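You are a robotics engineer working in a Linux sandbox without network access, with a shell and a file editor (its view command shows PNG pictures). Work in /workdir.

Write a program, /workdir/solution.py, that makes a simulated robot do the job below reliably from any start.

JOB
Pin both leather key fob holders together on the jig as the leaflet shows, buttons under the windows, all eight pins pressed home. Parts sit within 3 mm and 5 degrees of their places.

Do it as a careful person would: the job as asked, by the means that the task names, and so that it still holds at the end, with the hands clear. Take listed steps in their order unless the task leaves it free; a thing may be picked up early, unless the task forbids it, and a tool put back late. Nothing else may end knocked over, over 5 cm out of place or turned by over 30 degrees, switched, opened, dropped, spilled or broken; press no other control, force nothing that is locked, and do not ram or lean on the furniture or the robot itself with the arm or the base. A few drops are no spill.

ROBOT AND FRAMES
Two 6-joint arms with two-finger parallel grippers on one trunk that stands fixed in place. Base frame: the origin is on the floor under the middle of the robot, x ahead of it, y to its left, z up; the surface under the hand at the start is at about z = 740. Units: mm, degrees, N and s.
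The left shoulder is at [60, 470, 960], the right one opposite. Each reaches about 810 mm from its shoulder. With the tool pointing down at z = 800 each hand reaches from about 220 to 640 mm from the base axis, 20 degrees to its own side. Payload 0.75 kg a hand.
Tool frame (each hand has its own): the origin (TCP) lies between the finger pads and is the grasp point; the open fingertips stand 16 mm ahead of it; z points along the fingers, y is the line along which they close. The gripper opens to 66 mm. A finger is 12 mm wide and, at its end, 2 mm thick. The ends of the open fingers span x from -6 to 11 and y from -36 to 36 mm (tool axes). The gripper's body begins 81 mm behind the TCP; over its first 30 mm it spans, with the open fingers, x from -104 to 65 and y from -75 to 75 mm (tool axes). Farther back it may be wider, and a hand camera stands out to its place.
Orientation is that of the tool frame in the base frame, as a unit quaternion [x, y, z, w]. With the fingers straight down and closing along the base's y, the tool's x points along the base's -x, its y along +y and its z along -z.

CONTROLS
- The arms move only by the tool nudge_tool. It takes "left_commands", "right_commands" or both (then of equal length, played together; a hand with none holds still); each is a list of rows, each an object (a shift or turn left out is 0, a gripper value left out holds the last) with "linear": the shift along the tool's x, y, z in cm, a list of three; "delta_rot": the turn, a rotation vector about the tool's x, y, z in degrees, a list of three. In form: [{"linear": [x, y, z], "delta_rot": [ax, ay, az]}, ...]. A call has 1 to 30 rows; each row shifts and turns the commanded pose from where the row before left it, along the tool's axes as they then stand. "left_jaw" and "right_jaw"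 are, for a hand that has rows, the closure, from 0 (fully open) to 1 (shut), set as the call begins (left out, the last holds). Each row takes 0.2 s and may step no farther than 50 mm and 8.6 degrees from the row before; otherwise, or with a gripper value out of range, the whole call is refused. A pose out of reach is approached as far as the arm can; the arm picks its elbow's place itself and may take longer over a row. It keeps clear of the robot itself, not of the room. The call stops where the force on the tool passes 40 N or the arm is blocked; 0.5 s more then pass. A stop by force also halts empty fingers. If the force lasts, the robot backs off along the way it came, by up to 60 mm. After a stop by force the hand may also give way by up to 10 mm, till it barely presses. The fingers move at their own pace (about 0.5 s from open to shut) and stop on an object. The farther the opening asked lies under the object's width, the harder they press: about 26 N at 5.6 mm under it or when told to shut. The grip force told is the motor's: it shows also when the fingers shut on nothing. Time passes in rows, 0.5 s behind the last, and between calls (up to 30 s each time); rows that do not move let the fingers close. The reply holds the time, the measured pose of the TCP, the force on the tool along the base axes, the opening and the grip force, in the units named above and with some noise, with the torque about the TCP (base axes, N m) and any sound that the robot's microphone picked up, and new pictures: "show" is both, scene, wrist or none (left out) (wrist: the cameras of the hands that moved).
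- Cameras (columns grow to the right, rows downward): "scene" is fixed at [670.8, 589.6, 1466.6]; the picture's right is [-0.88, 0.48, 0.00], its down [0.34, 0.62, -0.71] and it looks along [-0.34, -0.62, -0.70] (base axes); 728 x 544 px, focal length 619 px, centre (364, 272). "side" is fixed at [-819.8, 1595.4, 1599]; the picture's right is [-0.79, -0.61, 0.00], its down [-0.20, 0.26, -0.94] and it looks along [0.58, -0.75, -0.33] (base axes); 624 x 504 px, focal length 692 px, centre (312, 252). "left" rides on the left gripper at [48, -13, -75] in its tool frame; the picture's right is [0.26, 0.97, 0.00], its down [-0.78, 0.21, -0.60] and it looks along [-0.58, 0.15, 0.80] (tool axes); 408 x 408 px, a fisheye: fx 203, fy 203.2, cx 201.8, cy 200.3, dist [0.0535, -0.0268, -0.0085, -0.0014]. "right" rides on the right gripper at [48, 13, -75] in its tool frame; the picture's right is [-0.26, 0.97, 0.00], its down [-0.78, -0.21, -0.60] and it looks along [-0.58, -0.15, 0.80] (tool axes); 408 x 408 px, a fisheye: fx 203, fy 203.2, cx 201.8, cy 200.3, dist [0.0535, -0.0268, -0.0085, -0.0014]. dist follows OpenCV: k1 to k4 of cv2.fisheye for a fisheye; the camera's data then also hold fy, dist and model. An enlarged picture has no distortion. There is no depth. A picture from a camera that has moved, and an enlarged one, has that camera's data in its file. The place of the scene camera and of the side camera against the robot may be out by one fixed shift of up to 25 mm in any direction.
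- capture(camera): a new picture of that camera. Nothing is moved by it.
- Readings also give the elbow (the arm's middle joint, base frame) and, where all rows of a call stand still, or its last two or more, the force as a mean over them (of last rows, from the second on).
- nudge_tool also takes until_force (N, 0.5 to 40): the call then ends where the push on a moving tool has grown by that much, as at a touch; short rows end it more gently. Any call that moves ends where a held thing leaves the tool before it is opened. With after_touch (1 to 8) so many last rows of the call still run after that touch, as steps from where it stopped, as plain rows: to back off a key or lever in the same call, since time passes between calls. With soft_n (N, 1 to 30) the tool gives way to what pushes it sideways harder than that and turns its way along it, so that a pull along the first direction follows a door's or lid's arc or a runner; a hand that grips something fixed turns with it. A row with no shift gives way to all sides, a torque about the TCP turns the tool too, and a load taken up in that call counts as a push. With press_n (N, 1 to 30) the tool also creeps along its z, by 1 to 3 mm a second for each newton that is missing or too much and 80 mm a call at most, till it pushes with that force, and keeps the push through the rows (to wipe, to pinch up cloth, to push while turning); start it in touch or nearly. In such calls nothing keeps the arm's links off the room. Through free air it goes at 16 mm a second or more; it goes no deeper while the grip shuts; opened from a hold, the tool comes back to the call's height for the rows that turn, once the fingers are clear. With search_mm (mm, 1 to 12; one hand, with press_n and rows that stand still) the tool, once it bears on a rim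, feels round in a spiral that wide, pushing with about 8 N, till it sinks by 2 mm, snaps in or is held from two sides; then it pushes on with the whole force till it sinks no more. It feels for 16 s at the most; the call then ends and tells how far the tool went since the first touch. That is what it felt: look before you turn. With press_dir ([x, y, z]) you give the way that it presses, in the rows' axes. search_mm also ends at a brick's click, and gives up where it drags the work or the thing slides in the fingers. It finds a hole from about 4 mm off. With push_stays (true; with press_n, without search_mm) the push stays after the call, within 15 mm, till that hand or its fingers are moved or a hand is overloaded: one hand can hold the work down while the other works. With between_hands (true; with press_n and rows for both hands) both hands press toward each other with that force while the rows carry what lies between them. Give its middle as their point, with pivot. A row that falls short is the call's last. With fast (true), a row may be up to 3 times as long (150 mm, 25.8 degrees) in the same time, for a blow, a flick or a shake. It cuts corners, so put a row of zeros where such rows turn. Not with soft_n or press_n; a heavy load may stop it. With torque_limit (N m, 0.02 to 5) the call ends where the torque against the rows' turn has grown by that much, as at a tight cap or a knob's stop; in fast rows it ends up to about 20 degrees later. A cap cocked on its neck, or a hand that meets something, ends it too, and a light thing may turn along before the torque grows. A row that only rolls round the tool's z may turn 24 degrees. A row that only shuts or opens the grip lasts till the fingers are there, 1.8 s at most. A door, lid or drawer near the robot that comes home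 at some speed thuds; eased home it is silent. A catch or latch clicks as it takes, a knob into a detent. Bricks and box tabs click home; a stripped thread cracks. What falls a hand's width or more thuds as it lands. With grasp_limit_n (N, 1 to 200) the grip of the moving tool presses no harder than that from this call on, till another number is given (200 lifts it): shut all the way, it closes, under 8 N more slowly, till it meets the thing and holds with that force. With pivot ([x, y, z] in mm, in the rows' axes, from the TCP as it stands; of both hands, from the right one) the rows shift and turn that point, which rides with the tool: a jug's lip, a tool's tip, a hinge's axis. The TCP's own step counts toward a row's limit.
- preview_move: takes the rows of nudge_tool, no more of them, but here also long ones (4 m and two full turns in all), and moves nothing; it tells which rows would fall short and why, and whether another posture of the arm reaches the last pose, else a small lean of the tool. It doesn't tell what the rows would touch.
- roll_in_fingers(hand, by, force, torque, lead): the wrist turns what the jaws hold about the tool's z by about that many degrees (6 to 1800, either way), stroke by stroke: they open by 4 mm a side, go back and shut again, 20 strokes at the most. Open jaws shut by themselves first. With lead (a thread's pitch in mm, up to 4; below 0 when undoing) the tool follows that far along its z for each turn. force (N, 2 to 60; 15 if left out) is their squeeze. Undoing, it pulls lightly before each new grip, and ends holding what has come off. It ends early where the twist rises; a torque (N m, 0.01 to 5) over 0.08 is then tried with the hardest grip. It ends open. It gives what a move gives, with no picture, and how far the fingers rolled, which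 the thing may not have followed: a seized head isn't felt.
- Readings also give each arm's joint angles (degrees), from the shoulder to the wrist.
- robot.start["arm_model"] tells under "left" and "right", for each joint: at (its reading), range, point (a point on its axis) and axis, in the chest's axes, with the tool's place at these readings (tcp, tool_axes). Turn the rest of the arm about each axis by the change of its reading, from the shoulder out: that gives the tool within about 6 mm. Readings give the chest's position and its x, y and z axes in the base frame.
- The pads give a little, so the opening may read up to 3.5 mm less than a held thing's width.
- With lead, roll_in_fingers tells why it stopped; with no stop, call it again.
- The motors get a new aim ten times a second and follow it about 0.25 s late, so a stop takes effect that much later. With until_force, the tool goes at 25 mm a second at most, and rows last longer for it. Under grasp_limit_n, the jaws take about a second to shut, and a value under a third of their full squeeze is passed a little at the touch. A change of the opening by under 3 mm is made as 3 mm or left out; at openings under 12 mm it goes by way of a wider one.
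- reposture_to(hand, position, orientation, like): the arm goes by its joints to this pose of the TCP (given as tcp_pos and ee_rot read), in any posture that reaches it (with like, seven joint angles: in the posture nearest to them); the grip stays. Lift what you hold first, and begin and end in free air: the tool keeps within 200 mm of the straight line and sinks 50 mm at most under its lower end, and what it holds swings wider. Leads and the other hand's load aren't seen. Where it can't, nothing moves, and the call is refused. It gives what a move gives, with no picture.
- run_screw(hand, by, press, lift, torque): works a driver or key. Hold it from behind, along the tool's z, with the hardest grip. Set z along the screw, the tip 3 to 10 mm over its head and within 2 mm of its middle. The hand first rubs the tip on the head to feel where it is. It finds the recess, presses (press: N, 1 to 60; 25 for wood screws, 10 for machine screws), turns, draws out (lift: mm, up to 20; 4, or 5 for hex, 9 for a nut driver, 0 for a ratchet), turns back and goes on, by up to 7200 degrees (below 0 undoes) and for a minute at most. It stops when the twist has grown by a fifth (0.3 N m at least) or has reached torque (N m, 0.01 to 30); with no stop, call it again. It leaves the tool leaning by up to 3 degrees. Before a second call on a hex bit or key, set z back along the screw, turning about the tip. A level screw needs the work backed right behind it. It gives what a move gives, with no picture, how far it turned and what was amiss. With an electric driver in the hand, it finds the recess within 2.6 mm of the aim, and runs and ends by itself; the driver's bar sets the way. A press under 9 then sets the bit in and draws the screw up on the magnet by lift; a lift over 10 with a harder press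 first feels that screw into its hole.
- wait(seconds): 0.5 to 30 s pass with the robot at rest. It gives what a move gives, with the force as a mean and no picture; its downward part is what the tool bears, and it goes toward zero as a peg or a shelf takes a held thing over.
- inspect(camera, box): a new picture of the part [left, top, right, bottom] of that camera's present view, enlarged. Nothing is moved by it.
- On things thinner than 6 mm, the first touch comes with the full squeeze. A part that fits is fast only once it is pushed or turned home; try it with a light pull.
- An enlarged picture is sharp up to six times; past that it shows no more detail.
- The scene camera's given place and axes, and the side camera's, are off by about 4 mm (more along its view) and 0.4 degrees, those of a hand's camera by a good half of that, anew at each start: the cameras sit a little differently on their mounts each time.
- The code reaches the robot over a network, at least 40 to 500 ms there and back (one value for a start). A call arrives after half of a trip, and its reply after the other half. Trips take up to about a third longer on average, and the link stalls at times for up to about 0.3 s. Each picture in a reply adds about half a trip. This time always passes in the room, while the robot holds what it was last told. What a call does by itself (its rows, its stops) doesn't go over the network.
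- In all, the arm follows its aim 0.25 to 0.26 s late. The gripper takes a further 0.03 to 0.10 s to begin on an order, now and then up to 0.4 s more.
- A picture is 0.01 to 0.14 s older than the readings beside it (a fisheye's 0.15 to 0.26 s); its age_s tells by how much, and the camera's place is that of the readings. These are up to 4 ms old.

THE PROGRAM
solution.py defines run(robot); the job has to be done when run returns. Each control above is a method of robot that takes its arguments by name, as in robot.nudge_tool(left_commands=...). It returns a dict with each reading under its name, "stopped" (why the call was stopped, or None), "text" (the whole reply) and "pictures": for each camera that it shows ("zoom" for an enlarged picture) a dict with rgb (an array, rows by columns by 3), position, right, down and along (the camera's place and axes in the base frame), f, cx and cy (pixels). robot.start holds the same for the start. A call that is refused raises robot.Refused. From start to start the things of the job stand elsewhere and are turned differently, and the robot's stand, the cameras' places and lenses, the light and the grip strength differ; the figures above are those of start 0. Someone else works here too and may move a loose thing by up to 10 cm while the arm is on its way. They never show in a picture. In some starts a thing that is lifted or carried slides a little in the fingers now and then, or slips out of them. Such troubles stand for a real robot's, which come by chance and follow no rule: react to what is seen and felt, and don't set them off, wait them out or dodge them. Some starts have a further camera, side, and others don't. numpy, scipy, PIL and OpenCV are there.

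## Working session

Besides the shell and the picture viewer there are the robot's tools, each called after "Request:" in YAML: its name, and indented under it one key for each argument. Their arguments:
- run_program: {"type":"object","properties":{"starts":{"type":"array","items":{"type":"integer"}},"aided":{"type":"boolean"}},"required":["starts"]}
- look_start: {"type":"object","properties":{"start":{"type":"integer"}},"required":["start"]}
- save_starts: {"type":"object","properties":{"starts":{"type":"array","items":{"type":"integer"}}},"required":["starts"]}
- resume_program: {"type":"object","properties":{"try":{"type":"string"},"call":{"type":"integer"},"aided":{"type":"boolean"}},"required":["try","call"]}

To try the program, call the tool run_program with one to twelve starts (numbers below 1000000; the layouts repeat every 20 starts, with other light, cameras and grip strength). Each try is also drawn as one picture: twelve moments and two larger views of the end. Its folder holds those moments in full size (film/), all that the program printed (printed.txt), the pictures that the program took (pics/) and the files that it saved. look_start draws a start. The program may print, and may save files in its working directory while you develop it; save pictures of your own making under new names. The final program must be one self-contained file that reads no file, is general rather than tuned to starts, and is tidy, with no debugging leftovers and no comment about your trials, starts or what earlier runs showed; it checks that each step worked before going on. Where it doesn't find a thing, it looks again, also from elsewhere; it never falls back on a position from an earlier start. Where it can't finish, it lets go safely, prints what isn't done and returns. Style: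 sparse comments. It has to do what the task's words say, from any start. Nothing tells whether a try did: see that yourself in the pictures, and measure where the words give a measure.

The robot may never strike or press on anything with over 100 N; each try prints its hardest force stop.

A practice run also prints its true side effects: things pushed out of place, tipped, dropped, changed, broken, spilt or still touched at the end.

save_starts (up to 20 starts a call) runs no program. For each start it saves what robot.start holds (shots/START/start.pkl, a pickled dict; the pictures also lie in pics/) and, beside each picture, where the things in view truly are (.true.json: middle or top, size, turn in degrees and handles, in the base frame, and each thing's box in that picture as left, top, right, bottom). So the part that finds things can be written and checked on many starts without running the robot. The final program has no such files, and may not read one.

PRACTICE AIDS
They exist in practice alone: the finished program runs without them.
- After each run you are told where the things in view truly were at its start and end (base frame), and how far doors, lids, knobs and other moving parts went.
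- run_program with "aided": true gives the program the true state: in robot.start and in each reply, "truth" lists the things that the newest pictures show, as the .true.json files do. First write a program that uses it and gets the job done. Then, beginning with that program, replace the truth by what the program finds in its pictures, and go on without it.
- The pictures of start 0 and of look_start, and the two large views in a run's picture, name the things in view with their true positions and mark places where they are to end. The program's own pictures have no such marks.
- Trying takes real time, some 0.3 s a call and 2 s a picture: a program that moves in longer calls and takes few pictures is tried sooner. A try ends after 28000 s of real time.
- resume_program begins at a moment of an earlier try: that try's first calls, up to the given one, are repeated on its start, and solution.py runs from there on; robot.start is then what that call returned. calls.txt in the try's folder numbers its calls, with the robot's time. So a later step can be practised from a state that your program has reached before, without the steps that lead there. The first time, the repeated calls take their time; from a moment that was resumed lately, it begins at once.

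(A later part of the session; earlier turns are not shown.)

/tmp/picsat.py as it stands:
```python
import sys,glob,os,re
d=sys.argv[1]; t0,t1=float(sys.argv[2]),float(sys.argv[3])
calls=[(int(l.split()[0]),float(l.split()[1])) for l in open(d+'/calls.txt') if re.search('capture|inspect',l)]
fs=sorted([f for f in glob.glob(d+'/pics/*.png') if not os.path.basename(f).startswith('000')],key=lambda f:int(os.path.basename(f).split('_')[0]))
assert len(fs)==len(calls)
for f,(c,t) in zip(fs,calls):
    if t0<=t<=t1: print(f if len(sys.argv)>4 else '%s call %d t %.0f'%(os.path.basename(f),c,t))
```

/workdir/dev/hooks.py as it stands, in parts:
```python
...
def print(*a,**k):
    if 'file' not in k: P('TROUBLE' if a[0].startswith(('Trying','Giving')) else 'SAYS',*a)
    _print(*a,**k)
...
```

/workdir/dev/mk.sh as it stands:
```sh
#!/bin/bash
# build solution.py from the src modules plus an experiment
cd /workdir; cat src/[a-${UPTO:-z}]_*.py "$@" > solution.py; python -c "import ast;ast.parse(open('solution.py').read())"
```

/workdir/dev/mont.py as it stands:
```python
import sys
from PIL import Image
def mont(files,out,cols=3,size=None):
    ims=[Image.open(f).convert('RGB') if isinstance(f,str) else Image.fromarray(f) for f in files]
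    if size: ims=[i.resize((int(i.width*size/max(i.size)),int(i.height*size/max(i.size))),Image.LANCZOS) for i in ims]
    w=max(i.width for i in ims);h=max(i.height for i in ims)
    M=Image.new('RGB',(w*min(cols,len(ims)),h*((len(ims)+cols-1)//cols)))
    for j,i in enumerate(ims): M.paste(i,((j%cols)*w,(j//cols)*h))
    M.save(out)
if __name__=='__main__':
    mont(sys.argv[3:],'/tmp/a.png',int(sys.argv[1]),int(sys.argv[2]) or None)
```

Request:
run_program:
  starts: [101,102,104,105,106,107,109,113,114,116,123,140]
  aided: false

```text
start 101: the program ran to its end; ended at 2145 s after 1177 calls; force stops 0; side effects: none; picture: runs/055_start101/film.png
truly, at the start (base frame, mm): plain shell middle [505.0, 120.0, 763.0], turned 0.0 degrees; car remote middle [407.0, 118.0, 761.0], turned 128.0 degrees; ring welt middle [488.0, 208.0, 761.0], turned 0.0 degrees; window shell middle [505.0, 296.0, 765.0], turned 0.0 degrees; plain shell middle [505.0, -190.0, 763.0], turned 0.0 degrees; car remote middle [370.0, -185.0, 761.0], turned 0.0 degrees; ring welt middle [489.0, -278.0, 761.0], turned 0.0 degrees; window shell middle [505.0, -366.0, 765.0], turned 0.0 degrees; stitching pin middle [325.0, -29.0, 758.0], turned 43.0 degrees; stitching pin middle [295.0, -31.0, 746.0], turned 76.0 degrees; stitching pin middle [377.0, 297.0, 758.0], turned -39.0 degrees; stitching pin middle [321.0, 257.0, 758.0], turned -34.0 degrees; stitching pin middle [350.0, -106.0, 758.0], turned 59.0 degrees; stitching pin middle [347.0, -221.0, 758.0], turned 72.0 degrees; stitching pin middle [377.0, -224.0, 758.0], turned 66.0 degrees; stitching pin middle [295.0, -311.0, 750.0], turned -36.0 degrees
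truly, at the end (base frame, mm): plain shell middle [461.0, 21.0, 783.0], turned 0.0 degrees; car remote middle [461.0, 21.0, 791.0], turned 0.0 degrees; ring welt middle [445.0, 21.0, 790.0], turned 0.0 degrees; window shell middle [461.0, 21.0, 798.0], turned 0.0 degrees; plain shell middle [462.0, -90.0, 783.0], turned 0.0 degrees; car remote middle [461.0, -91.0, 791.0], turned 0.0 degrees; ring welt middle [445.0, -91.0, 790.0], turned 0.0 degrees; window shell middle [461.0, -91.0, 798.0], turned 0.0 degrees; stitching pin middle [498.0, -112.0, 797.0], turned -162.0 degrees; stitching pin middle [425.0, -112.0, 797.0], turned -63.0 degrees; stitching pin middle [498.0, 43.0, 797.0], turned 116.0 degrees; stitching pin middle [425.0, 0.0, 797.0], turned -144.0 degrees; stitching pin middle [498.0, 0.0, 797.0], turned -153.0 degrees; stitching pin middle [425.0, -69.0, 797.0], turned 135.0 degrees; stitching pin middle [498.0, -69.0, 797.0], turned 166.0 degrees; stitching pin middle [425.0, 43.0, 797.0], turned -51.0 degrees
Trying again: the brass pin needs another grasp.
Trying again: the brass pin has slipped out of the fingers.
Both holders are pinned, all eight pins home.

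start 102: the program ran to its end; ended at 1695 s after 1144 calls; force stops 0; side effects: none; picture: runs/055_start102/film.png
truly, at the start (base frame, mm): plain shell middle [555.0, 120.0, 763.0], turned 0.0 degrees; car remote middle [615.0, -90.0, 761.0], turned 153.0 degrees; ring welt middle [539.0, 208.0, 761.0], turned 0.0 degrees; window shell middle [555.0, 296.0, 765.0], turned 0.0 degrees; plain shell middle [555.0, -190.0, 763.0], turned 0.0 degrees; car remote middle [448.0, -187.0, 761.0], turned -21.0 degrees; ring welt middle [539.0, -278.0, 761.0], turned 0.0 degrees; window shell middle [555.0, -366.0, 765.0], turned 0.0 degrees; stitching pin middle [432.0, 302.0, 758.0], turned 31.0 degrees; stitching pin middle [380.0, 340.0, 758.0], turned 67.0 degrees; stitching pin middle [412.0, 149.0, 758.0], turned -41.0 degrees; stitching pin middle [628.0, 280.0, 758.0], turned 48.0 degrees; stitching pin middle [404.0, -130.0, 758.0], turned 31.0 degrees; stitching pin middle [413.0, -25.0, 758.0], turned 98.0 degrees; stitching pin middle [376.0, -94.0, 758.0], turned -16.0 degrees; pinning jig middle [505.0, -35.0, 768.0], turned -90.0 degrees
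truly, at the end (base frame, mm): plain shell middle [512.0, 21.0, 783.0], turned 0.0 degrees; car remote middle [512.0, 21.0, 791.0], turned 0.0 degrees; ring welt middle [495.0, 21.0, 790.0], turned 0.0 degrees; window shell middle [511.0, 21.0, 798.0], turned 0.0 degrees; plain shell middle [511.0, -91.0, 783.0], turned 0.0 degrees; car remote middle [511.0, -91.0, 791.0], turned 0.0 degrees; ring welt middle [495.0, -91.0, 790.0], turned 0.0 degrees; window shell middle [511.0, -91.0, 798.0], turned 0.0 degrees; stitching pin middle [475.0, -112.0, 797.0], turned -106.0 degrees; stitching pin middle [475.0, 0.0, 797.0], turned 145.0 degrees; stitching pin middle [475.0, -69.0, 797.0], turned -77.0 degrees; stitching pin middle [475.0, 43.0, 797.0], turned 163.0 degrees; stitching pin middle [548.0, -112.0, 797.0], turned 166.0 degrees; stitching pin middle [548.0, -69.0, 797.0], turned 167.0 degrees; stitching pin middle [548.0, 0.0, 797.0], turned -175.0 degrees; balm tin middle [475.0, 646.0, 748.0], turned -85.0 degrees
Trying again: the brass pin is no longer where it was.
Trying again: the brass pin is no longer where it was.
Both holders are pinned, all eight pins home.

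start 104: the program ran to its end; ended at 1620 s after 1118 calls; force stops 0; side effects: none; picture: runs/055_start104/film.png
truly, at the start (base frame, mm): plain shell middle [505.0, 120.0, 763.0], turned 0.0 degrees; car remote middle [421.0, 118.0, 761.0], turned -105.0 degrees; ring welt middle [489.0, 208.0, 761.0], turned 0.0 degrees; window shell middle [505.0, 296.0, 765.0], turned 0.0 degrees; plain shell middle [505.0, -190.0, 763.0], turned 0.0 degrees; car remote middle [396.0, -197.0, 761.0], turned 78.0 degrees; ring welt middle [489.0, -278.0, 761.0], turned 0.0 degrees; window shell middle [505.0, -366.0, 765.0], turned 0.0 degrees; stitching pin middle [334.0, -116.0, 758.0], turned -129.0 degrees; stitching pin middle [399.0, 266.0, 758.0], turned 81.0 degrees; stitching pin middle [301.0, 59.0, 751.0], turned 131.0 degrees; stitching pin middle [603.0, 246.0, 760.0], turned 17.0 degrees; stitching pin middle [570.0, -318.0, 758.0], turned 86.0 degrees; stitching pin middle [370.0, -297.0, 758.0], turned -84.0 degrees; stitching pin middle [394.0, -254.0, 758.0], turned 108.0 degrees; stitching pin middle [320.0, -163.0, 758.0], turned -172.0 degrees
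truly, at the end (base frame, mm): plain shell middle [461.0, 21.0, 783.0], turned 0.0 degrees; car remote middle [461.0, 21.0, 791.0], turned -1.0 degrees; ring welt middle [444.0, 21.0, 790.0], turned 0.0 degrees; window shell middle [461.0, 21.0, 798.0], turned 0.0 degrees; plain shell middle [461.0, -91.0, 783.0], turned 0.0 degrees; car remote middle [461.0, -91.0, 791.0], turned 0.0 degrees; ring welt middle [444.0, -91.0, 790.0], turned 0.0 degrees; window shell middle [461.0, -91.0, 798.0], turned 0.0 degrees; stitching pin middle [498.0, -69.0, 797.0], turned 163.0 degrees; stitching pin middle [498.0, 43.0, 797.0], turned 85.0 degrees; stitching pin middle [425.0, -112.0, 797.0], turned -146.0 degrees; stitching pin middle [425.0, -69.0, 797.0], turned -46.0 degrees; stitching pin middle [425.0, 43.0, 797.0], turned -106.0 degrees; stitching pin middle [425.0, 0.0, 797.0], turned 176.0 degrees; stitching pin middle [498.0, 0.0, 797.0], turned 174.0 degrees; stitching pin middle [498.0, -112.0, 797.0], turned 165.0 degrees
Trying again: the right arm was stopped on its way.
Trying again: the brass pin has slipped out of the fingers.
Both holders are pinned, all eight pins home.

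start 105: the program ran to its end; ended at 1834 s after 1097 calls; force stops 0; side effects: none; picture: runs/055_start105/film.png
truly, at the start (base frame, mm): plain shell middle [505.0, 120.0, 763.0], turned 0.0 degrees; car remote middle [360.0, 133.0, 761.0], turned 102.0 degrees; ring welt middle [489.0, 208.0, 761.0], turned 0.0 degrees; window shell middle [505.0, 296.0, 765.0], turned 0.0 degrees; plain shell middle [505.0, -190.0, 763.0], turned 0.0 degrees; car remote middle [577.0, -25.0, 761.0], turned -66.0 degrees; ring welt middle [489.0, -278.0, 761.0], turned 0.0 degrees; window shell middle [505.0, -366.0, 765.0], turned 0.0 degrees; stitching pin middle [439.0, 310.0, 758.0], turned 68.0 degrees; stitching pin middle [303.0, 148.0, 758.0], turned 85.0 degrees; stitching pin middle [588.0, 322.0, 752.0], turned -6.0 degrees; stitching pin middle [291.0, 33.0, 746.0], turned 84.0 degrees; stitching pin middle [370.0, -109.0, 758.0], turned 42.0 degrees; stitching pin middle [429.0, -203.0, 758.0], turned -76.0 degrees; stitching pin middle [392.0, -331.0, 758.0], turned 20.0 degrees; stitching pin middle [302.0, -180.0, 752.0], turned -167.0 degrees
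truly, at the end (base frame, mm): plain shell middle [462.0, 21.0, 783.0], turned 1.0 degrees; car remote middle [462.0, 21.0, 791.0], turned 0.0 degrees; ring welt middle [445.0, 21.0, 790.0], turned 0.0 degrees; window shell middle [462.0, 21.0, 798.0], turned 0.0 degrees; plain shell middle [462.0, -91.0, 783.0], turned 0.0 degrees; car remote middle [462.0, -91.0, 791.0], turned 0.0 degrees; ring welt middle [446.0, -91.0, 790.0], turned 0.0 degrees; window shell middle [462.0, -91.0, 798.0], turned 0.0 degrees; stitching pin middle [425.0, 42.0, 797.0], turned -169.0 degrees; stitching pin middle [499.0, -112.0, 797.0], turned 134.0 degrees; stitching pin middle [426.0, -113.0, 797.0], turned -174.0 degrees; stitching pin middle [425.0, -1.0, 797.0], turned 145.0 degrees; stitching pin middle [498.0, 43.0, 797.0], turned 85.0 degrees; stitching pin middle [498.0, 0.0, 797.0], turned 176.0 degrees; stitching pin middle [499.0, -69.0, 797.0], turned 166.0 degrees; stitching pin middle [426.0, -70.0, 797.0], turned 135.0 degrees
Both holders are pinned, all eight pins home.

start 106: the program ran to its end; ended at 1670 s after 1124 calls; force stops 0; side effects: none; picture: runs/055_start106/film.png
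truly, at the start (base frame, mm): plain shell middle [505.0, 120.0, 763.0], turned 0.0 degrees; car remote middle [353.0, 81.0, 761.0], turned 109.0 degrees; ring welt middle [489.0, 208.0, 761.0], turned 0.0 degrees; window shell middle [505.0, 296.0, 765.0], turned 0.0 degrees; plain shell middle [505.0, -190.0, 763.0], turned 0.0 degrees; car remote middle [584.0, 15.0, 761.0], turned 51.0 degrees; ring welt middle [489.0, -278.0, 761.0], turned 0.0 degrees; window shell middle [505.0, -366.0, 765.0], turned 0.0 degrees; stitching pin middle [431.0, 304.0, 758.0], turned 169.0 degrees; stitching pin middle [315.0, 21.0, 758.0], turned 55.0 degrees; stitching pin middle [383.0, 305.0, 758.0], turned -117.0 degrees; stitching pin middle [313.0, 157.0, 758.0], turned -158.0 degrees; stitching pin middle [384.0, -279.0, 758.0], turned 98.0 degrees; stitching pin middle [435.0, -171.0, 758.0], turned 115.0 degrees; stitching pin middle [359.0, -67.0, 758.0], turned -32.0 degrees; stitching pin middle [593.0, -381.0, 746.0], turned -93.0 degrees
truly, at the end (base frame, mm): plain shell middle [461.0, 21.0, 783.0], turned 0.0 degrees; car remote middle [461.0, 21.0, 791.0], turned 0.0 degrees; ring welt middle [445.0, 21.0, 790.0], turned 0.0 degrees; window shell middle [461.0, 21.0, 798.0], turned 0.0 degrees; plain shell middle [462.0, -91.0, 783.0], turned 0.0 degrees; car remote middle [462.0, -90.0, 791.0], turned 0.0 degrees; ring welt middle [444.0, -91.0, 790.0], turned 0.0 degrees; window shell middle [461.0, -91.0, 798.0], turned 0.0 degrees; stitching pin middle [425.0, -69.0, 797.0], turned 135.0 degrees; stitching pin middle [425.0, 43.0, 797.0], turned -164.0 degrees; stitching pin middle [498.0, 43.0, 797.0], turned -170.0 degrees; stitching pin middle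 [425.0, 0.0, 797.0], turned 176.0 degrees; stitching pin middle [498.0, -112.0, 797.0], turned 166.0 degrees; stitching pin middle [498.0, -69.0, 797.0], turned -164.0 degrees; stitching pin middle [498.0, 0.0, 797.0], turned 107.0 degrees; stitching pin middle [425.0, -112.0, 797.0], turned 106.0 degrees
Trying again: the blue remote is no longer where it was.
Trying again: the pin was held up 2 mm into its hole.
Trying again: the pin was held up 6 mm into its hole.
Trying again: the brass pin is no longer where it was.
Both holders are pinned, all eight pins home.

start 107: the program ran to its end; ended at 1744 s after 1071 calls; force stops 0; side effects: none; picture: runs/055_start107/film.png
truly, at the start (base frame, mm): plain shell middle [555.0, 70.0, 763.0], turned 0.0 degrees; car remote middle [464.0, 81.0, 761.0], turned -31.0 degrees; ring welt middle [538.0, 158.0, 761.0], turned 0.0 degrees; window shell middle [555.0, 246.0, 765.0], turned 0.0 degrees; plain shell middle [555.0, -240.0, 763.0], turned 0.0 degrees; car remote middle [420.0, -235.0, 761.0], turned 0.0 degrees; ring welt middle [539.0, -328.0, 761.0], turned 0.0 degrees; window shell middle [555.0, -416.0, 765.0], turned 0.0 degrees; stitching pin middle [346.0, 158.0, 758.0], turned -158.0 degrees; stitching pin middle [487.0, 277.0, 758.0], turned 70.0 degrees; stitching pin middle [327.0, 11.0, 746.0], turned -8.0 degrees; stitching pin middle [316.0, 98.0, 746.0], turned 9.0 degrees; stitching pin middle [429.0, -336.0, 758.0], turned 49.0 degrees; stitching pin middle [585.0, -148.0, 758.0], turned 144.0 degrees; stitching pin middle [445.0, -385.0, 758.0], turned 105.0 degrees; stitching pin middle [351.0, -280.0, 758.0], turned 165.0 degrees
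truly, at the end (base frame, mm): plain shell middle [511.0, -29.0, 783.0], turned 0.0 degrees; car remote middle [511.0, -29.0, 791.0], turned 2.0 degrees; ring welt middle [494.0, -29.0, 790.0], turned 0.0 degrees; window shell middle [511.0, -29.0, 798.0], turned 0.0 degrees; plain shell middle [511.0, -140.0, 783.0], turned 0.0 degrees; car remote middle [512.0, -140.0, 791.0], turned 0.0 degrees; ring welt middle [494.0, -141.0, 790.0], turned 0.0 degrees; window shell middle [511.0, -141.0, 798.0], turned 0.0 degrees; stitching pin middle [475.0, -50.0, 797.0], turned 176.0 degrees; stitching pin middle [475.0, -7.0, 797.0], turned 144.0 degrees; stitching pin middle [548.0, -162.0, 797.0], turned 106.0 degrees; stitching pin middle [475.0, -119.0, 797.0], turned 156.0 degrees; stitching pin middle [475.0, -162.0, 797.0], turned -175.0 degrees; stitching pin middle [548.0, -7.0, 797.0], turned -143.0 degrees; stitching pin middle [548.0, -119.0, 797.0], turned 165.0 degrees; stitching pin middle [548.0, -50.0, 797.0], turned 177.0 degrees
Both holders are pinned, all eight pins home.

start 109: the program ran to its end; ended at 2064 s after 1093 calls; force stops 0; side effects: none; picture: runs/055_start109/film.png
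truly, at the start (base frame, mm): plain shell middle [505.0, 70.0, 763.0], turned 0.0 degrees; car remote middle [352.0, 61.0, 761.0], turned -126.0 degrees; ring welt middle [488.0, 158.0, 761.0], turned 0.0 degrees; window shell middle [505.0, 246.0, 765.0], turned 0.0 degrees; plain shell middle [505.0, -240.0, 763.0], turned 0.0 degrees; car remote middle [352.0, -255.0, 761.0], turned 42.0 degrees; ring welt middle [489.0, -328.0, 761.0], turned 0.0 degrees; window shell middle [505.0, -416.0, 765.0], turned 0.0 degrees; stitching pin middle [396.0, 137.0, 758.0], turned 38.0 degrees; stitching pin middle [329.0, 257.0, 758.0], turned 55.0 degrees; stitching pin middle [312.0, 138.0, 758.0], turned 85.0 degrees; stitching pin middle [584.0, 298.0, 752.0], turned 88.0 degrees; stitching pin middle [569.0, -270.0, 758.0], turned 75.0 degrees; stitching pin middle [428.0, -240.0, 758.0], turned 36.0 degrees; stitching pin middle [375.0, -333.0, 758.0], turned -98.0 degrees; stitching pin middle [590.0, -443.0, 758.0], turned 24.0 degrees
truly, at the end (base frame, mm): plain shell middle [461.0, -29.0, 783.0], turned 0.0 degrees; car remote middle [461.0, -29.0, 791.0], turned 0.0 degrees; ring welt middle [444.0, -29.0, 790.0], turned 0.0 degrees; window shell middle [461.0, -29.0, 798.0], turned 0.0 degrees; plain shell middle [461.0, -140.0, 783.0], turned 0.0 degrees; car remote middle [461.0, -140.0, 791.0], turned -1.0 degrees; ring welt middle [444.0, -140.0, 790.0], turned 0.0 degrees; window shell middle [461.0, -141.0, 798.0], turned 0.0 degrees; stitching pin middle [425.0, -50.0, 797.0], turned -175.0 degrees; stitching pin middle [425.0, -162.0, 797.0], turned -176.0 degrees; stitching pin middle [425.0, -7.0, 797.0], turned 167.0 degrees; stitching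 pin middle [498.0, -50.0, 797.0], turned 160.0 degrees; stitching pin middle [498.0, -7.0, 797.0], turned -173.0 degrees; stitching pin middle [425.0, -119.0, 797.0], turned 168.0 degrees; stitching pin middle [498.0, -162.0, 797.0], turned -163.0 degrees; stitching pin middle [498.0, -119.0, 797.0], turned -164.0 degrees
Trying again: the tan plain shell does not sit right.
Trying again: the brass pin needs another grasp.
Both holders are pinned, all eight pins home.

start 113: the program ran to its end; ended at 1836 s after 1251 calls; force stops 0; side effects: none; picture: runs/055_start113/film.png
truly, at the start (base frame, mm): plain shell middle [605.0, 120.0, 763.0], turned 0.0 degrees; car remote middle [464.0, 141.0, 761.0], turned -32.0 degrees; ring welt middle [588.0, 208.0, 761.0], turned 0.0 degrees; window shell middle [605.0, 296.0, 765.0], turned 0.0 degrees; plain shell middle [605.0, -190.0, 763.0], turned 0.0 degrees; car remote middle [450.0, -98.0, 761.0], turned 61.0 degrees; ring welt middle [589.0, -278.0, 761.0], turned 0.0 degrees; window shell middle [605.0, -366.0, 765.0], turned 0.0 degrees; stitching pin middle [732.0, 246.0, 746.0], turned 95.0 degrees; stitching pin middle [399.0, 55.0, 751.0], turned 59.0 degrees; stitching pin middle [417.0, 251.0, 758.0], turned -64.0 degrees; stitching pin middle [542.0, 289.0, 758.0], turned -7.0 degrees; stitching pin middle [645.0, -97.0, 758.0], turned -83.0 degrees; stitching pin middle [485.0, -278.0, 758.0], turned -18.0 degrees; stitching pin middle [450.0, -191.0, 758.0], turned 70.0 degrees; stitching pin middle [400.0, -112.0, 758.0], turned -74.0 degrees
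truly, at the end (base frame, mm): plain shell middle [561.0, 21.0, 783.0], turned 0.0 degrees; car remote middle [561.0, 21.0, 791.0], turned 1.0 degrees; ring welt middle [544.0, 21.0, 790.0], turned 0.0 degrees; window shell middle [561.0, 21.0, 798.0], turned 0.0 degrees; plain shell middle [561.0, -91.0, 783.0], turned 0.0 degrees; car remote middle [561.0, -91.0, 791.0], turned -2.0 degrees; ring welt middle [544.0, -91.0, 790.0], turned 0.0 degrees; window shell middle [561.0, -91.0, 798.0], turned 0.0 degrees; stitching pin middle [525.0, 43.0, 797.0], turned -113.0 degrees; stitching pin middle [598.0, -112.0, 797.0], turned 46.0 degrees; stitching pin middle [525.0, 0.0, 797.0], turned 176.0 degrees; stitching pin middle [598.0, 43.0, 797.0], turned 139.0 degrees; stitching pin middle [598.0, -69.0, 797.0], turned -102.0 degrees; stitching pin middle [525.0, -112.0, 797.0], turned -177.0 degrees; stitching pin middle [598.0, 0.0, 797.0], turned -175.0 degrees; stitching pin middle [525.0, -69.0, 797.0], turned -144.0 degrees
Trying again: the pin was held up 3 mm into its hole.
Trying again: the pin was held up 2 mm into its hole.
Both holders are pinned, all eight pins home.

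start 114: the program ran to its end; ended at 1850 s after 1221 calls; force stops 0; side effects: none; picture: runs/055_start114/film.png
truly, at the start (base frame, mm): plain shell middle [555.0, 70.0, 763.0], turned 0.0 degrees; car remote middle [440.0, 71.0, 761.0], turned -46.0 degrees; ring welt middle [539.0, 158.0, 761.0], turned 0.0 degrees; window shell middle [555.0, 246.0, 765.0], turned 0.0 degrees; plain shell middle [555.0, -240.0, 763.0], turned 0.0 degrees; car remote middle [420.0, -235.0, 761.0], turned 0.0 degrees; ring welt middle [539.0, -328.0, 761.0], turned 0.0 degrees; window shell middle [555.0, -416.0, 765.0], turned 0.0 degrees; stitching pin middle [599.0, 340.0, 746.0], turned 109.0 degrees; stitching pin middle [354.0, -29.0, 756.0], turned -163.0 degrees; stitching pin middle [373.0, 235.0, 758.0], turned -30.0 degrees; stitching pin middle [621.0, 136.0, 758.0], turned -48.0 degrees; stitching pin middle [425.0, -183.0, 758.0], turned -45.0 degrees; stitching pin middle [621.0, -171.0, 758.0], turned -98.0 degrees; stitching pin middle [412.0, -60.0, 758.0], turned -92.0 degrees; stitching pin middle [360.0, -411.0, 758.0], turned -43.0 degrees
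truly, at the end (base frame, mm): plain shell middle [512.0, -29.0, 783.0], turned 0.0 degrees; car remote middle [512.0, -28.0, 791.0], turned 1.0 degrees; ring welt middle [495.0, -29.0, 790.0], turned 0.0 degrees; window shell middle [511.0, -29.0, 798.0], turned 0.0 degrees; plain shell middle [511.0, -140.0, 783.0], turned 0.0 degrees; car remote middle [512.0, -140.0, 791.0], turned 0.0 degrees; ring welt middle [495.0, -141.0, 790.0], turned 0.0 degrees; window shell middle [511.0, -141.0, 798.0], turned 0.0 degrees; stitching pin middle [548.0, -162.0, 797.0], turned -105.0 degrees; stitching pin middle [475.0, -7.0, 797.0], turned -143.0 degrees; stitching pin middle [475.0, -50.0, 797.0], turned -117.0 degrees; stitching pin middle [475.0, -162.0, 797.0], turned 146.0 degrees; stitching pin middle [548.0, -50.0, 797.0], turned 177.0 degrees; stitching pin middle [548.0, -7.0, 797.0], turned -175.0 degrees; stitching pin middle [548.0, -119.0, 797.0], turned 167.0 degrees; stitching pin middle [475.0, -119.0, 797.0], turned -144.0 degrees
Trying again: the pin missed its hole.
Both holders are pinned, all eight pins home.

start 116: the program ran to its end; ended at 2140 s after 1236 calls; force stops 0; side effects: none; picture: runs/055_start116/film.png
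truly, at the start (base frame, mm): plain shell middle [555.0, 120.0, 763.0], turned 0.0 degrees; car remote middle [420.0, 115.0, 761.0], turned 0.0 degrees; ring welt middle [539.0, 208.0, 761.0], turned 0.0 degrees; window shell middle [555.0, 296.0, 765.0], turned 0.0 degrees; plain shell middle [555.0, -190.0, 763.0], turned 0.0 degrees; car remote middle [618.0, -77.0, 761.0], turned 67.0 degrees; ring welt middle [539.0, -278.0, 761.0], turned 0.0 degrees; window shell middle [555.0, -366.0, 765.0], turned 0.0 degrees; stitching pin middle [427.0, 281.0, 758.0], turned 96.0 degrees; stitching pin middle [477.0, 157.0, 758.0], turned 157.0 degrees; stitching pin middle [434.0, 206.0, 758.0], turned -96.0 degrees; stitching pin middle [352.0, 76.0, 755.0], turned -171.0 degrees; stitching pin middle [627.0, -275.0, 758.0], turned -120.0 degrees; stitching pin middle [488.0, -178.0, 758.0], turned -91.0 degrees; stitching pin middle [625.0, -203.0, 758.0], turned -18.0 degrees; stitching pin middle [488.0, -416.0, 758.0], turned -164.0 degrees
truly, at the end (base frame, mm): plain shell middle [511.0, 21.0, 783.0], turned 0.0 degrees; car remote middle [511.0, 22.0, 791.0], turned 0.0 degrees; ring welt middle [494.0, 21.0, 790.0], turned 0.0 degrees; window shell middle [511.0, 21.0, 798.0], turned 0.0 degrees; plain shell middle [511.0, -91.0, 783.0], turned 0.0 degrees; car remote middle [511.0, -91.0, 791.0], turned 0.0 degrees; ring welt middle [494.0, -91.0, 790.0], turned 0.0 degrees; window shell middle [511.0, -91.0, 798.0], turned 0.0 degrees; stitching pin middle [475.0, -112.0, 797.0], turned -116.0 degrees; stitching pin middle [548.0, -112.0, 797.0], turned 165.0 degrees; stitching pin middle [475.0, 0.0, 797.0], turned 145.0 degrees; stitching pin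 middle [475.0, -69.0, 797.0], turned -117.0 degrees; stitching pin middle [475.0, 43.0, 797.0], turned 76.0 degrees; stitching pin middle [548.0, 42.0, 797.0], turned 156.0 degrees; stitching pin middle [548.0, -69.0, 797.0], turned -155.0 degrees; stitching pin middle [548.0, 0.0, 797.0], turned -173.0 degrees
Trying again: the black remote is no longer where it was.
Trying again: the pin was held up 3 mm into its hole.
Trying again: the brass pin needs another grasp.
Trying again: the brass pin needs another grasp.
Both holders are pinned, all eight pins home.

start 123: the program ran to its end; ended at 1717 s after 1079 calls; force stops 0; side effects: none; picture: runs/055_start123/film.png
truly, at the start (base frame, mm): plain shell middle [505.0, 120.0, 763.0], turned 0.0 degrees; car remote middle [390.0, 112.0, 761.0], turned -15.0 degrees; ring welt middle [488.0, 208.0, 761.0], turned 0.0 degrees; window shell middle [505.0, 296.0, 765.0], turned 0.0 degrees; plain shell middle [505.0, -190.0, 763.0], turned 0.0 degrees; car remote middle [345.0, -66.0, 761.0], turned -119.0 degrees; ring welt middle [489.0, -278.0, 761.0], turned 0.0 degrees; window shell middle [505.0, -366.0, 765.0], turned 0.0 degrees; stitching pin middle [343.0, 354.0, 751.0], turned 85.0 degrees; stitching pin middle [411.0, 329.0, 758.0], turned 5.0 degrees; stitching pin middle [283.0, 203.0, 746.0], turned -121.0 degrees; stitching pin middle [402.0, 279.0, 758.0], turned -73.0 degrees; stitching pin middle [599.0, -203.0, 746.0], turned -76.0 degrees; stitching pin middle [618.0, -331.0, 746.0], turned -178.0 degrees; stitching pin middle [387.0, -206.0, 758.0], turned 77.0 degrees; stitching pin middle [422.0, -405.0, 758.0], turned -29.0 degrees
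truly, at the end (base frame, mm): plain shell middle [462.0, 21.0, 783.0], turned 0.0 degrees; car remote middle [462.0, 21.0, 791.0], turned 0.0 degrees; ring welt middle [445.0, 21.0, 790.0], turned 0.0 degrees; window shell middle [461.0, 21.0, 798.0], turned 0.0 degrees; plain shell middle [461.0, -90.0, 783.0], turned 0.0 degrees; car remote middle [462.0, -90.0, 791.0], turned 0.0 degrees; ring welt middle [445.0, -91.0, 790.0], turned 0.0 degrees; window shell middle [461.0, -91.0, 798.0], turned 0.0 degrees; stitching pin middle [498.0, 0.0, 797.0], turned 145.0 degrees; stitching pin middle [425.0, 43.0, 797.0], turned 67.0 degrees; stitching pin middle [425.0, 0.0, 797.0], turned -155.0 degrees; stitching pin middle [498.0, 43.0, 797.0], turned 117.0 degrees; stitching pin middle [425.0, -112.0, 797.0], turned -143.0 degrees; stitching pin middle [425.0, -69.0, 797.0], turned 50.0 degrees; stitching pin middle [498.0, -69.0, 797.0], turned -163.0 degrees; stitching pin middle [498.0, -112.0, 797.0], turned -166.0 degrees
Both holders are pinned, all eight pins home.

start 140: the program ran to its end; ended at 2080 s after 1194 calls; force stops 0; side effects: none; picture: runs/055_start140/film.png
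truly, at the start (base frame, mm): plain shell middle [505.0, 120.0, 763.0], turned 0.0 degrees; car remote middle [557.0, -73.0, 761.0], turned 94.0 degrees; ring welt middle [489.0, 208.0, 761.0], turned 0.0 degrees; window shell middle [505.0, 296.0, 765.0], turned 0.0 degrees; plain shell middle [505.0, -190.0, 763.0], turned 0.0 degrees; car remote middle [363.0, -210.0, 761.0], turned -68.0 degrees; ring welt middle [489.0, -278.0, 761.0], turned 0.0 degrees; window shell middle [505.0, -366.0, 765.0], turned 0.0 degrees; stitching pin middle [293.0, -10.0, 746.0], turned 180.0 degrees; stitching pin middle [301.0, 251.0, 751.0], turned -159.0 degrees; stitching pin middle [580.0, 147.0, 758.0], turned 2.0 degrees; stitching pin middle [297.0, 12.0, 746.0], turned -163.0 degrees; stitching pin middle [541.0, 2.0, 758.0], turned 38.0 degrees; stitching pin middle [369.0, -86.0, 758.0], turned -91.0 degrees; stitching pin middle [605.0, -350.0, 746.0], turned 79.0 degrees; stitching pin middle [287.0, -338.0, 746.0], turned 180.0 degrees
truly, at the end (base frame, mm): plain shell middle [462.0, 21.0, 783.0], turned 0.0 degrees; car remote middle [462.0, 21.0, 791.0], turned 1.0 degrees; ring welt middle [445.0, 21.0, 790.0], turned 0.0 degrees; window shell middle [461.0, 21.0, 798.0], turned 0.0 degrees; plain shell middle [461.0, -91.0, 783.0], turned 0.0 degrees; car remote middle [461.0, -91.0, 791.0], turned 0.0 degrees; ring welt middle [445.0, -91.0, 790.0], turned 0.0 degrees; window shell middle [461.0, -91.0, 798.0], turned 0.0 degrees; stitching pin middle [425.0, -1.0, 797.0], turned -96.0 degrees; stitching pin middle [425.0, -70.0, 797.0], turned -176.0 degrees; stitching pin middle [498.0, 0.0, 797.0], turned 173.0 degrees; stitching pin middle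 [425.0, -113.0, 797.0], turned 96.0 degrees; stitching pin middle [498.0, 42.0, 797.0], turned 119.0 degrees; stitching pin middle [498.0, -69.0, 797.0], turned 164.0 degrees; stitching pin middle [425.0, 42.0, 797.0], turned -134.0 degrees; stitching pin middle [498.0, -112.0, 797.0], turned -45.0 degrees
Both holders are pinned, all eight pins home.
```

```bash
cd /workdir; ls runs/055_start102/film; ls runs/055_start102/pics/*.png | sed 's/.*\///' | sort -n | tail -12 | tr '\n' ' '; python dev/mont.py 4 408 $(ls runs/055_start102/pics/*.png | awk -F/ '{print $NF, $0}' | sort -n | tail -8 | cut -d' ' -f2); cp /tmp/a.png /tmp/b.png
```

```text
00_0s.png
01_62s.png
02_102s.png
03_165s.png
04_263s.png
05_411s.png
06_570s.png
07_796s.png
08_980s.png
09_1210s.png
10_1413s.png
11_1695s.png
1049_right.png 1050_zoom.png 1068_right.png 1069_zoom.png 1073_right.png 1088_right.png 1104_right.png 1121_right.png 1139_right.png 1159_left.png 1175_left.png 1192_left.png 
```

View /workdir/runs/055_start102/film.png

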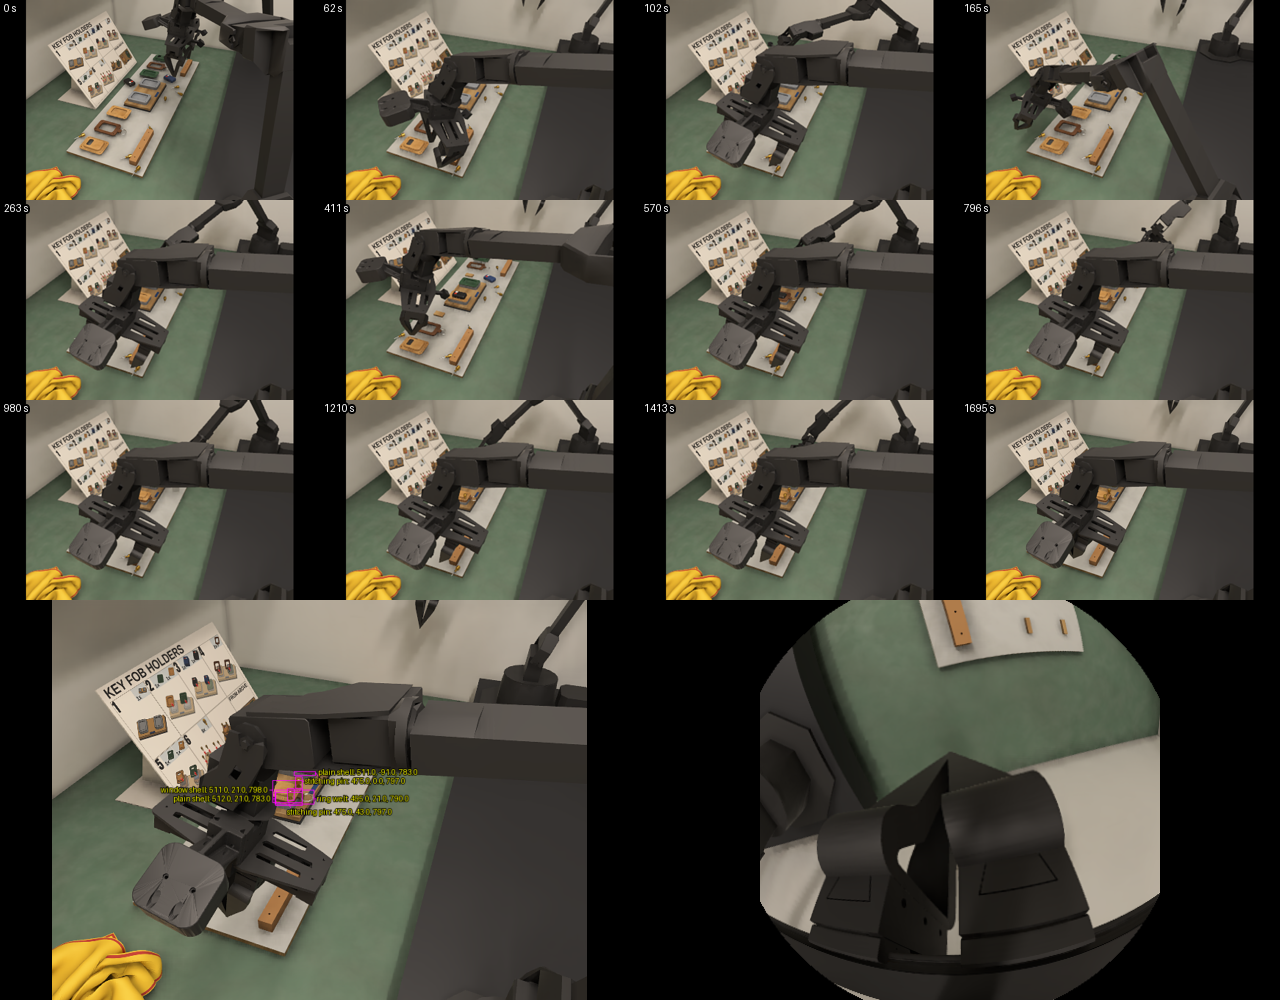

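View /tmp/b.png

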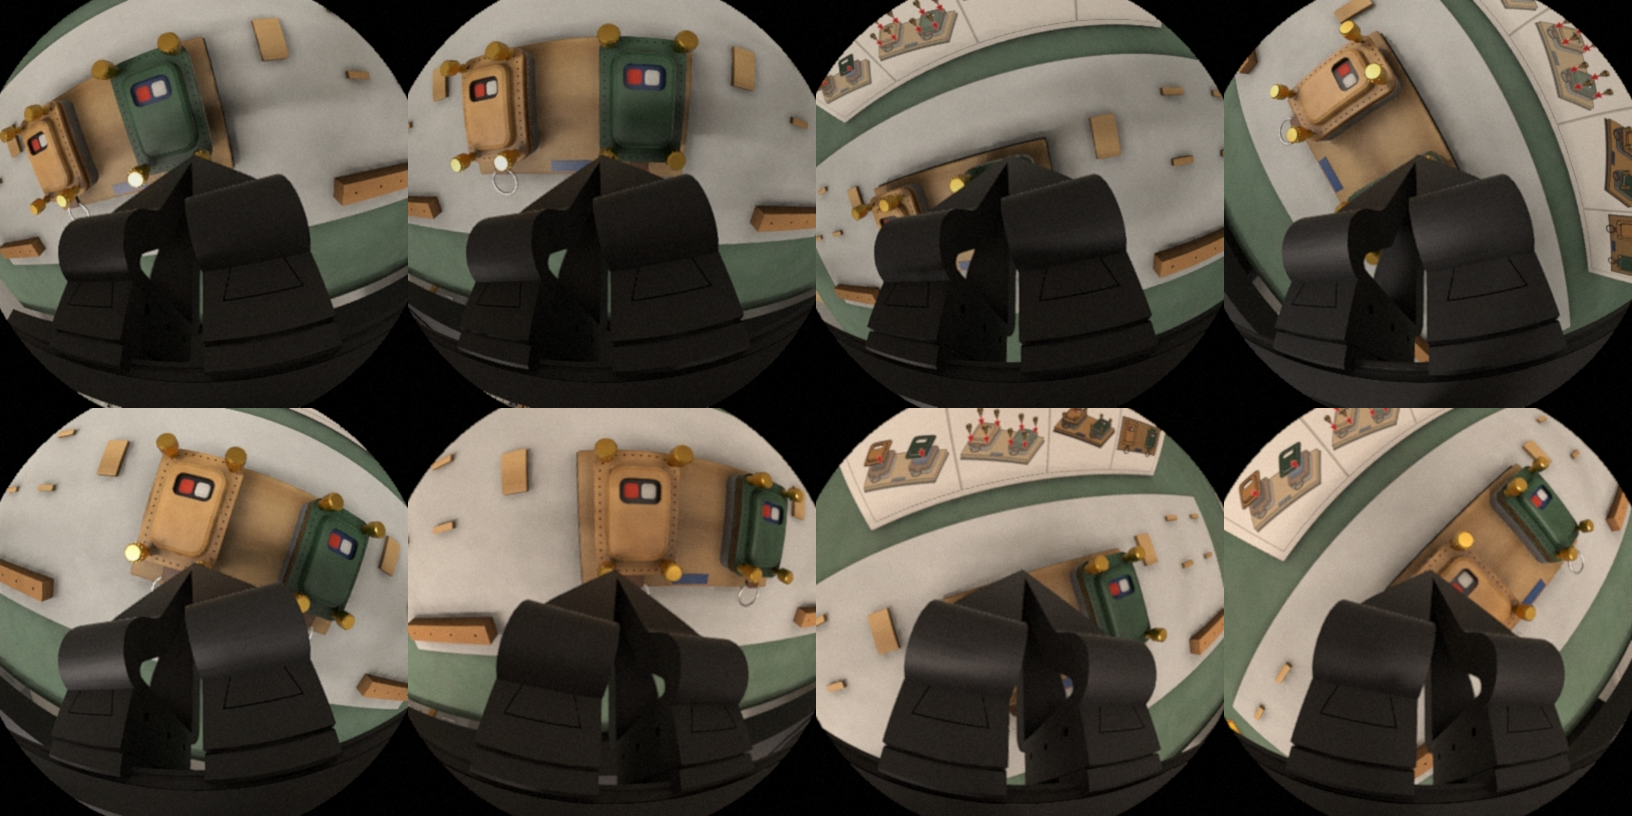

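```bash
cd /workdir; cat dev/e_peek.py; tail -2 runs/055_start102/calls.txt; cp dev/e_peek.py /tmp/peek_src.py; grep -c "def run" dev/e_peek.py
```

```text
def run(robot):
    r = robot.start
    for side, y in (("right", -60),):
        R = tool_axes(60, 30, 180)
        r = robot.reposture_to(hand=side, position=[470, y, 930], orientation=Rotation.from_matrix(R).as_quat().tolist())
        r = robot.capture(camera=side)
        tr = r["truth"]
        for t in (tr["things"] if isinstance(tr, dict) else tr):
            print(t["name"], t.get("centre", t.get("top")), t.get("yaw"), t.get("tilt"))
1143 1688.6 s nudge_tool
1144 1695.3 s nudge_tool
1
```

```bash
cd /workdir; sed -i 's/position=\[470, y, 930\]/position=[520, y, 930]/' dev/e_peek.py; dev/mk.sh dev/e_peek.py
```

```text
(no output)
```

Request:
resume_program:
  try: "055_start102"
  call: 1144
  aided: true

```text
start 102: the program ran to its end; ended at 1697 s after 2 calls; force stops 0; side effects: none; picture: runs/056_start102/film.png
truly, at the start (base frame, mm): plain shell middle [555.0, 120.0, 763.0], turned 0.0 degrees; car remote middle [615.0, -90.0, 761.0], turned 153.0 degrees; ring welt middle [539.0, 208.0, 761.0], turned 0.0 degrees; window shell middle [555.0, 296.0, 765.0], turned 0.0 degrees; plain shell middle [555.0, -190.0, 763.0], turned 0.0 degrees; car remote middle [448.0, -187.0, 761.0], turned -21.0 degrees; ring welt middle [539.0, -278.0, 761.0], turned 0.0 degrees; window shell middle [555.0, -366.0, 765.0], turned 0.0 degrees; stitching pin middle [432.0, 302.0, 758.0], turned 31.0 degrees; stitching pin middle [380.0, 340.0, 758.0], turned 67.0 degrees; stitching pin middle [412.0, 149.0, 758.0], turned -41.0 degrees; stitching pin middle [628.0, 280.0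, 758.0], turned 48.0 degrees; stitching pin middle [404.0, -130.0, 758.0], turned 31.0 degrees; stitching pin middle [413.0, -25.0, 758.0], turned 98.0 degrees; stitching pin middle [376.0, -94.0, 758.0], turned -16.0 degrees; pinning jig middle [505.0, -35.0, 768.0], turned -90.0 degrees
truly, at the end (base frame, mm): plain shell middle [512.0, 21.0, 783.0], turned 0.0 degrees; car remote middle [512.0, 21.0, 791.0], turned 0.0 degrees; ring welt middle [495.0, 21.0, 790.0], turned 0.0 degrees; window shell middle [511.0, 21.0, 798.0], turned 0.0 degrees; plain shell middle [511.0, -91.0, 783.0], turned 0.0 degrees; car remote middle [511.0, -91.0, 791.0], turned 0.0 degrees; ring welt middle [495.0, -91.0, 790.0], turned 0.0 degrees; window shell middle [511.0, -91.0, 798.0], turned 0.0 degrees; stitching pin middle [475.0, -112.0, 797.0], turned -106.0 degrees; stitching pin middle [475.0, 0.0, 797.0], turned 145.0 degrees; stitching pin middle [475.0, -69.0, 797.0], turned -77.0 degrees; stitching pin middle [475.0, 43.0, 797.0], turned 163.0 degrees; stitching pin middle [548.0, -112.0, 797.0], turned 166.0 degrees; stitching pin middle [548.0, -69.0, 797.0], turned 167.0 degrees; stitching pin middle [548.0, 0.0, 797.0], turned -175.0 degrees; stitching pin middle [548.0, 43.0, 797.0], turned -141.0 degrees
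plain shell [512.0, 21.0, 783.0] 0.0 0
car remote [512.0, 21.0, 791.0] 0.0 0
ring welt [495.0, 21.0, 790.0] 0.0 0
window shell [511.0, 21.0, 798.0] 0.0 0
plain shell [511.0, -91.0, 783.0] 0.0 0
car remote [511.0, -91.0, 791.0] 0.0 0
ring welt [495.0, -91.0, 790.0] 0.0 0
window shell [511.0, -91.0, 798.0] 0.0 0
stitching pin [475.0, -112.0, 797.0] -106.0 0
stitching pin [475.0, 0.0, 797.0] 145.0 0
stitching pin [475.0, -69.0, 797.0] -77.0 0
stitching pin [475.0, 43.0, 797.0] 163.0 0
stitching pin [548.0, -112.0, 797.0] 166.0 0
stitching pin [548.0, -69.0, 797.0] 167.0 0
stitching pin [548.0, 0.0, 797.0] -175.0 0
stitching pin [548.0, 43.0, 797.0] -141.0 0
```

```bash
cd /workdir; dev/mk.sh; cmp solution.py /tmp/solution_055.py && cmp solution.py runs/055_start140/solution.py && echo "clean build restored"; python - <<'X'
import re,glob,os
for s in (101,104):
    d='runs/055_start%d'%s; L=[l.split() for l in open(d+'/calls.txt')]
    print(s,[(a[0],a[1]) for a,b in zip(L,L[1:]) if a[3]=='wait' and b[3]=='nudge_tool'])
X
```

```text
clean build restored
101 [('715', '1248.5'), ('908', '1612.5')]
104 [('309', '431.7'), ('834', '1170.6')]
```

```bash
cd /workdir; python dev/mont.py 6 280 $(python /tmp/picsat.py runs/055_start104 408 470 f | tail -n +1 | head -6) $(python /tmp/picsat.py runs/055_start104 1160 1200 f | head -6) $(python /tmp/picsat.py runs/055_start101 1600 1650 f | head -6); python /tmp/picsat.py runs/055_start104 408 470 | head -6 | tr '\n' ';'; python /tmp/picsat.py runs/055_start104 1160 1200 | head -6 | tr '\n' ';'; python /tmp/picsat.py runs/055_start101 1600 1650 | head -6 | tr '\n' ';'; cat runs/055_*/printed.txt | sed 's/[0-9] mm/N mm/' | sort | uniq -c
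```

```text
336_right.png call 296 t 417;337_zoom.png call 297 t 417;342_right.png call 302 t 422;343_zoom.png call 303 t 422;354_right.png call 313 t 436;355_zoom.png call 314 t 436;891_right.png call 832 t 1169;892_zoom.png call 833 t 1169;898_right.png call 839 t 1183;899_zoom.png call 840 t 1183;903_right.png call 844 t 1194;904_zoom.png call 845 t 1194;969_left.png call 906 t 1610;970_zoom.png call 907 t 1611;975_left.png call 912 t 1622;976_zoom.png call 913 t 1622;982_right.png call 919 t 1645;983_zoom.png call 920 t 1646;     12 Both holders are pinned, all eight pins home.
      1 Trying again: the black remote is no longer where it was.
      1 Trying again: the blue remote is no longer where it was.
      2 Trying again: the brass pin has slipped out of the fingers.
      3 Trying again: the brass pin is no longer where it was.
      4 Trying again: the brass pin needs another grasp.
      1 Trying again: the pin missed its hole.
      5 Trying again: the pin was held up N mm into its hole.
      1 Trying again: the right arm was stopped on its way.
      1 Trying again: the tan plain shell does not sit right.
```

View /tmp/a.png

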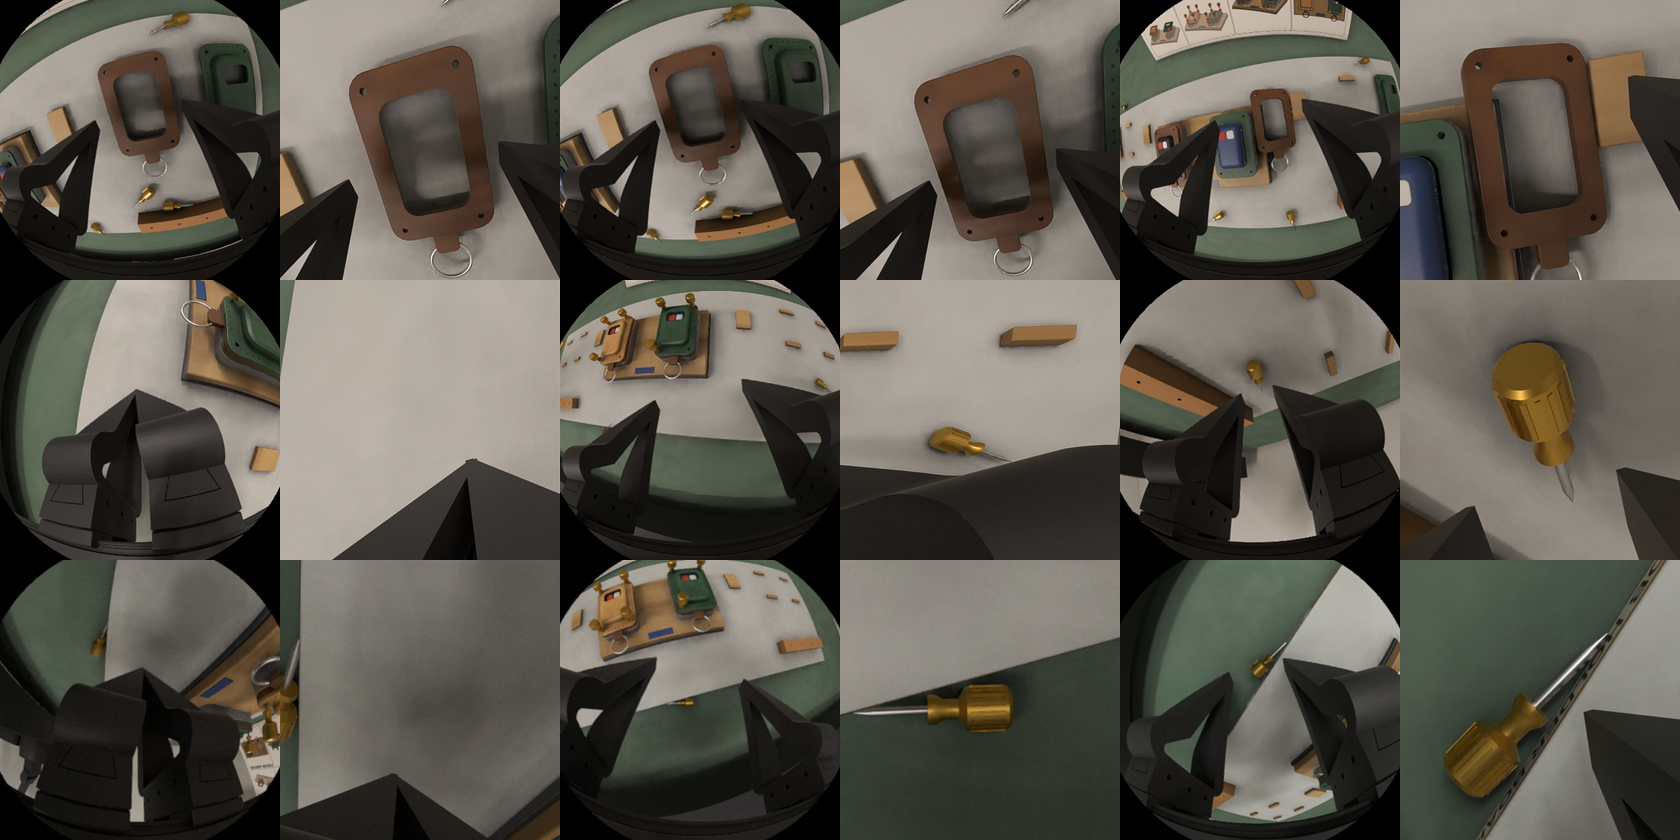

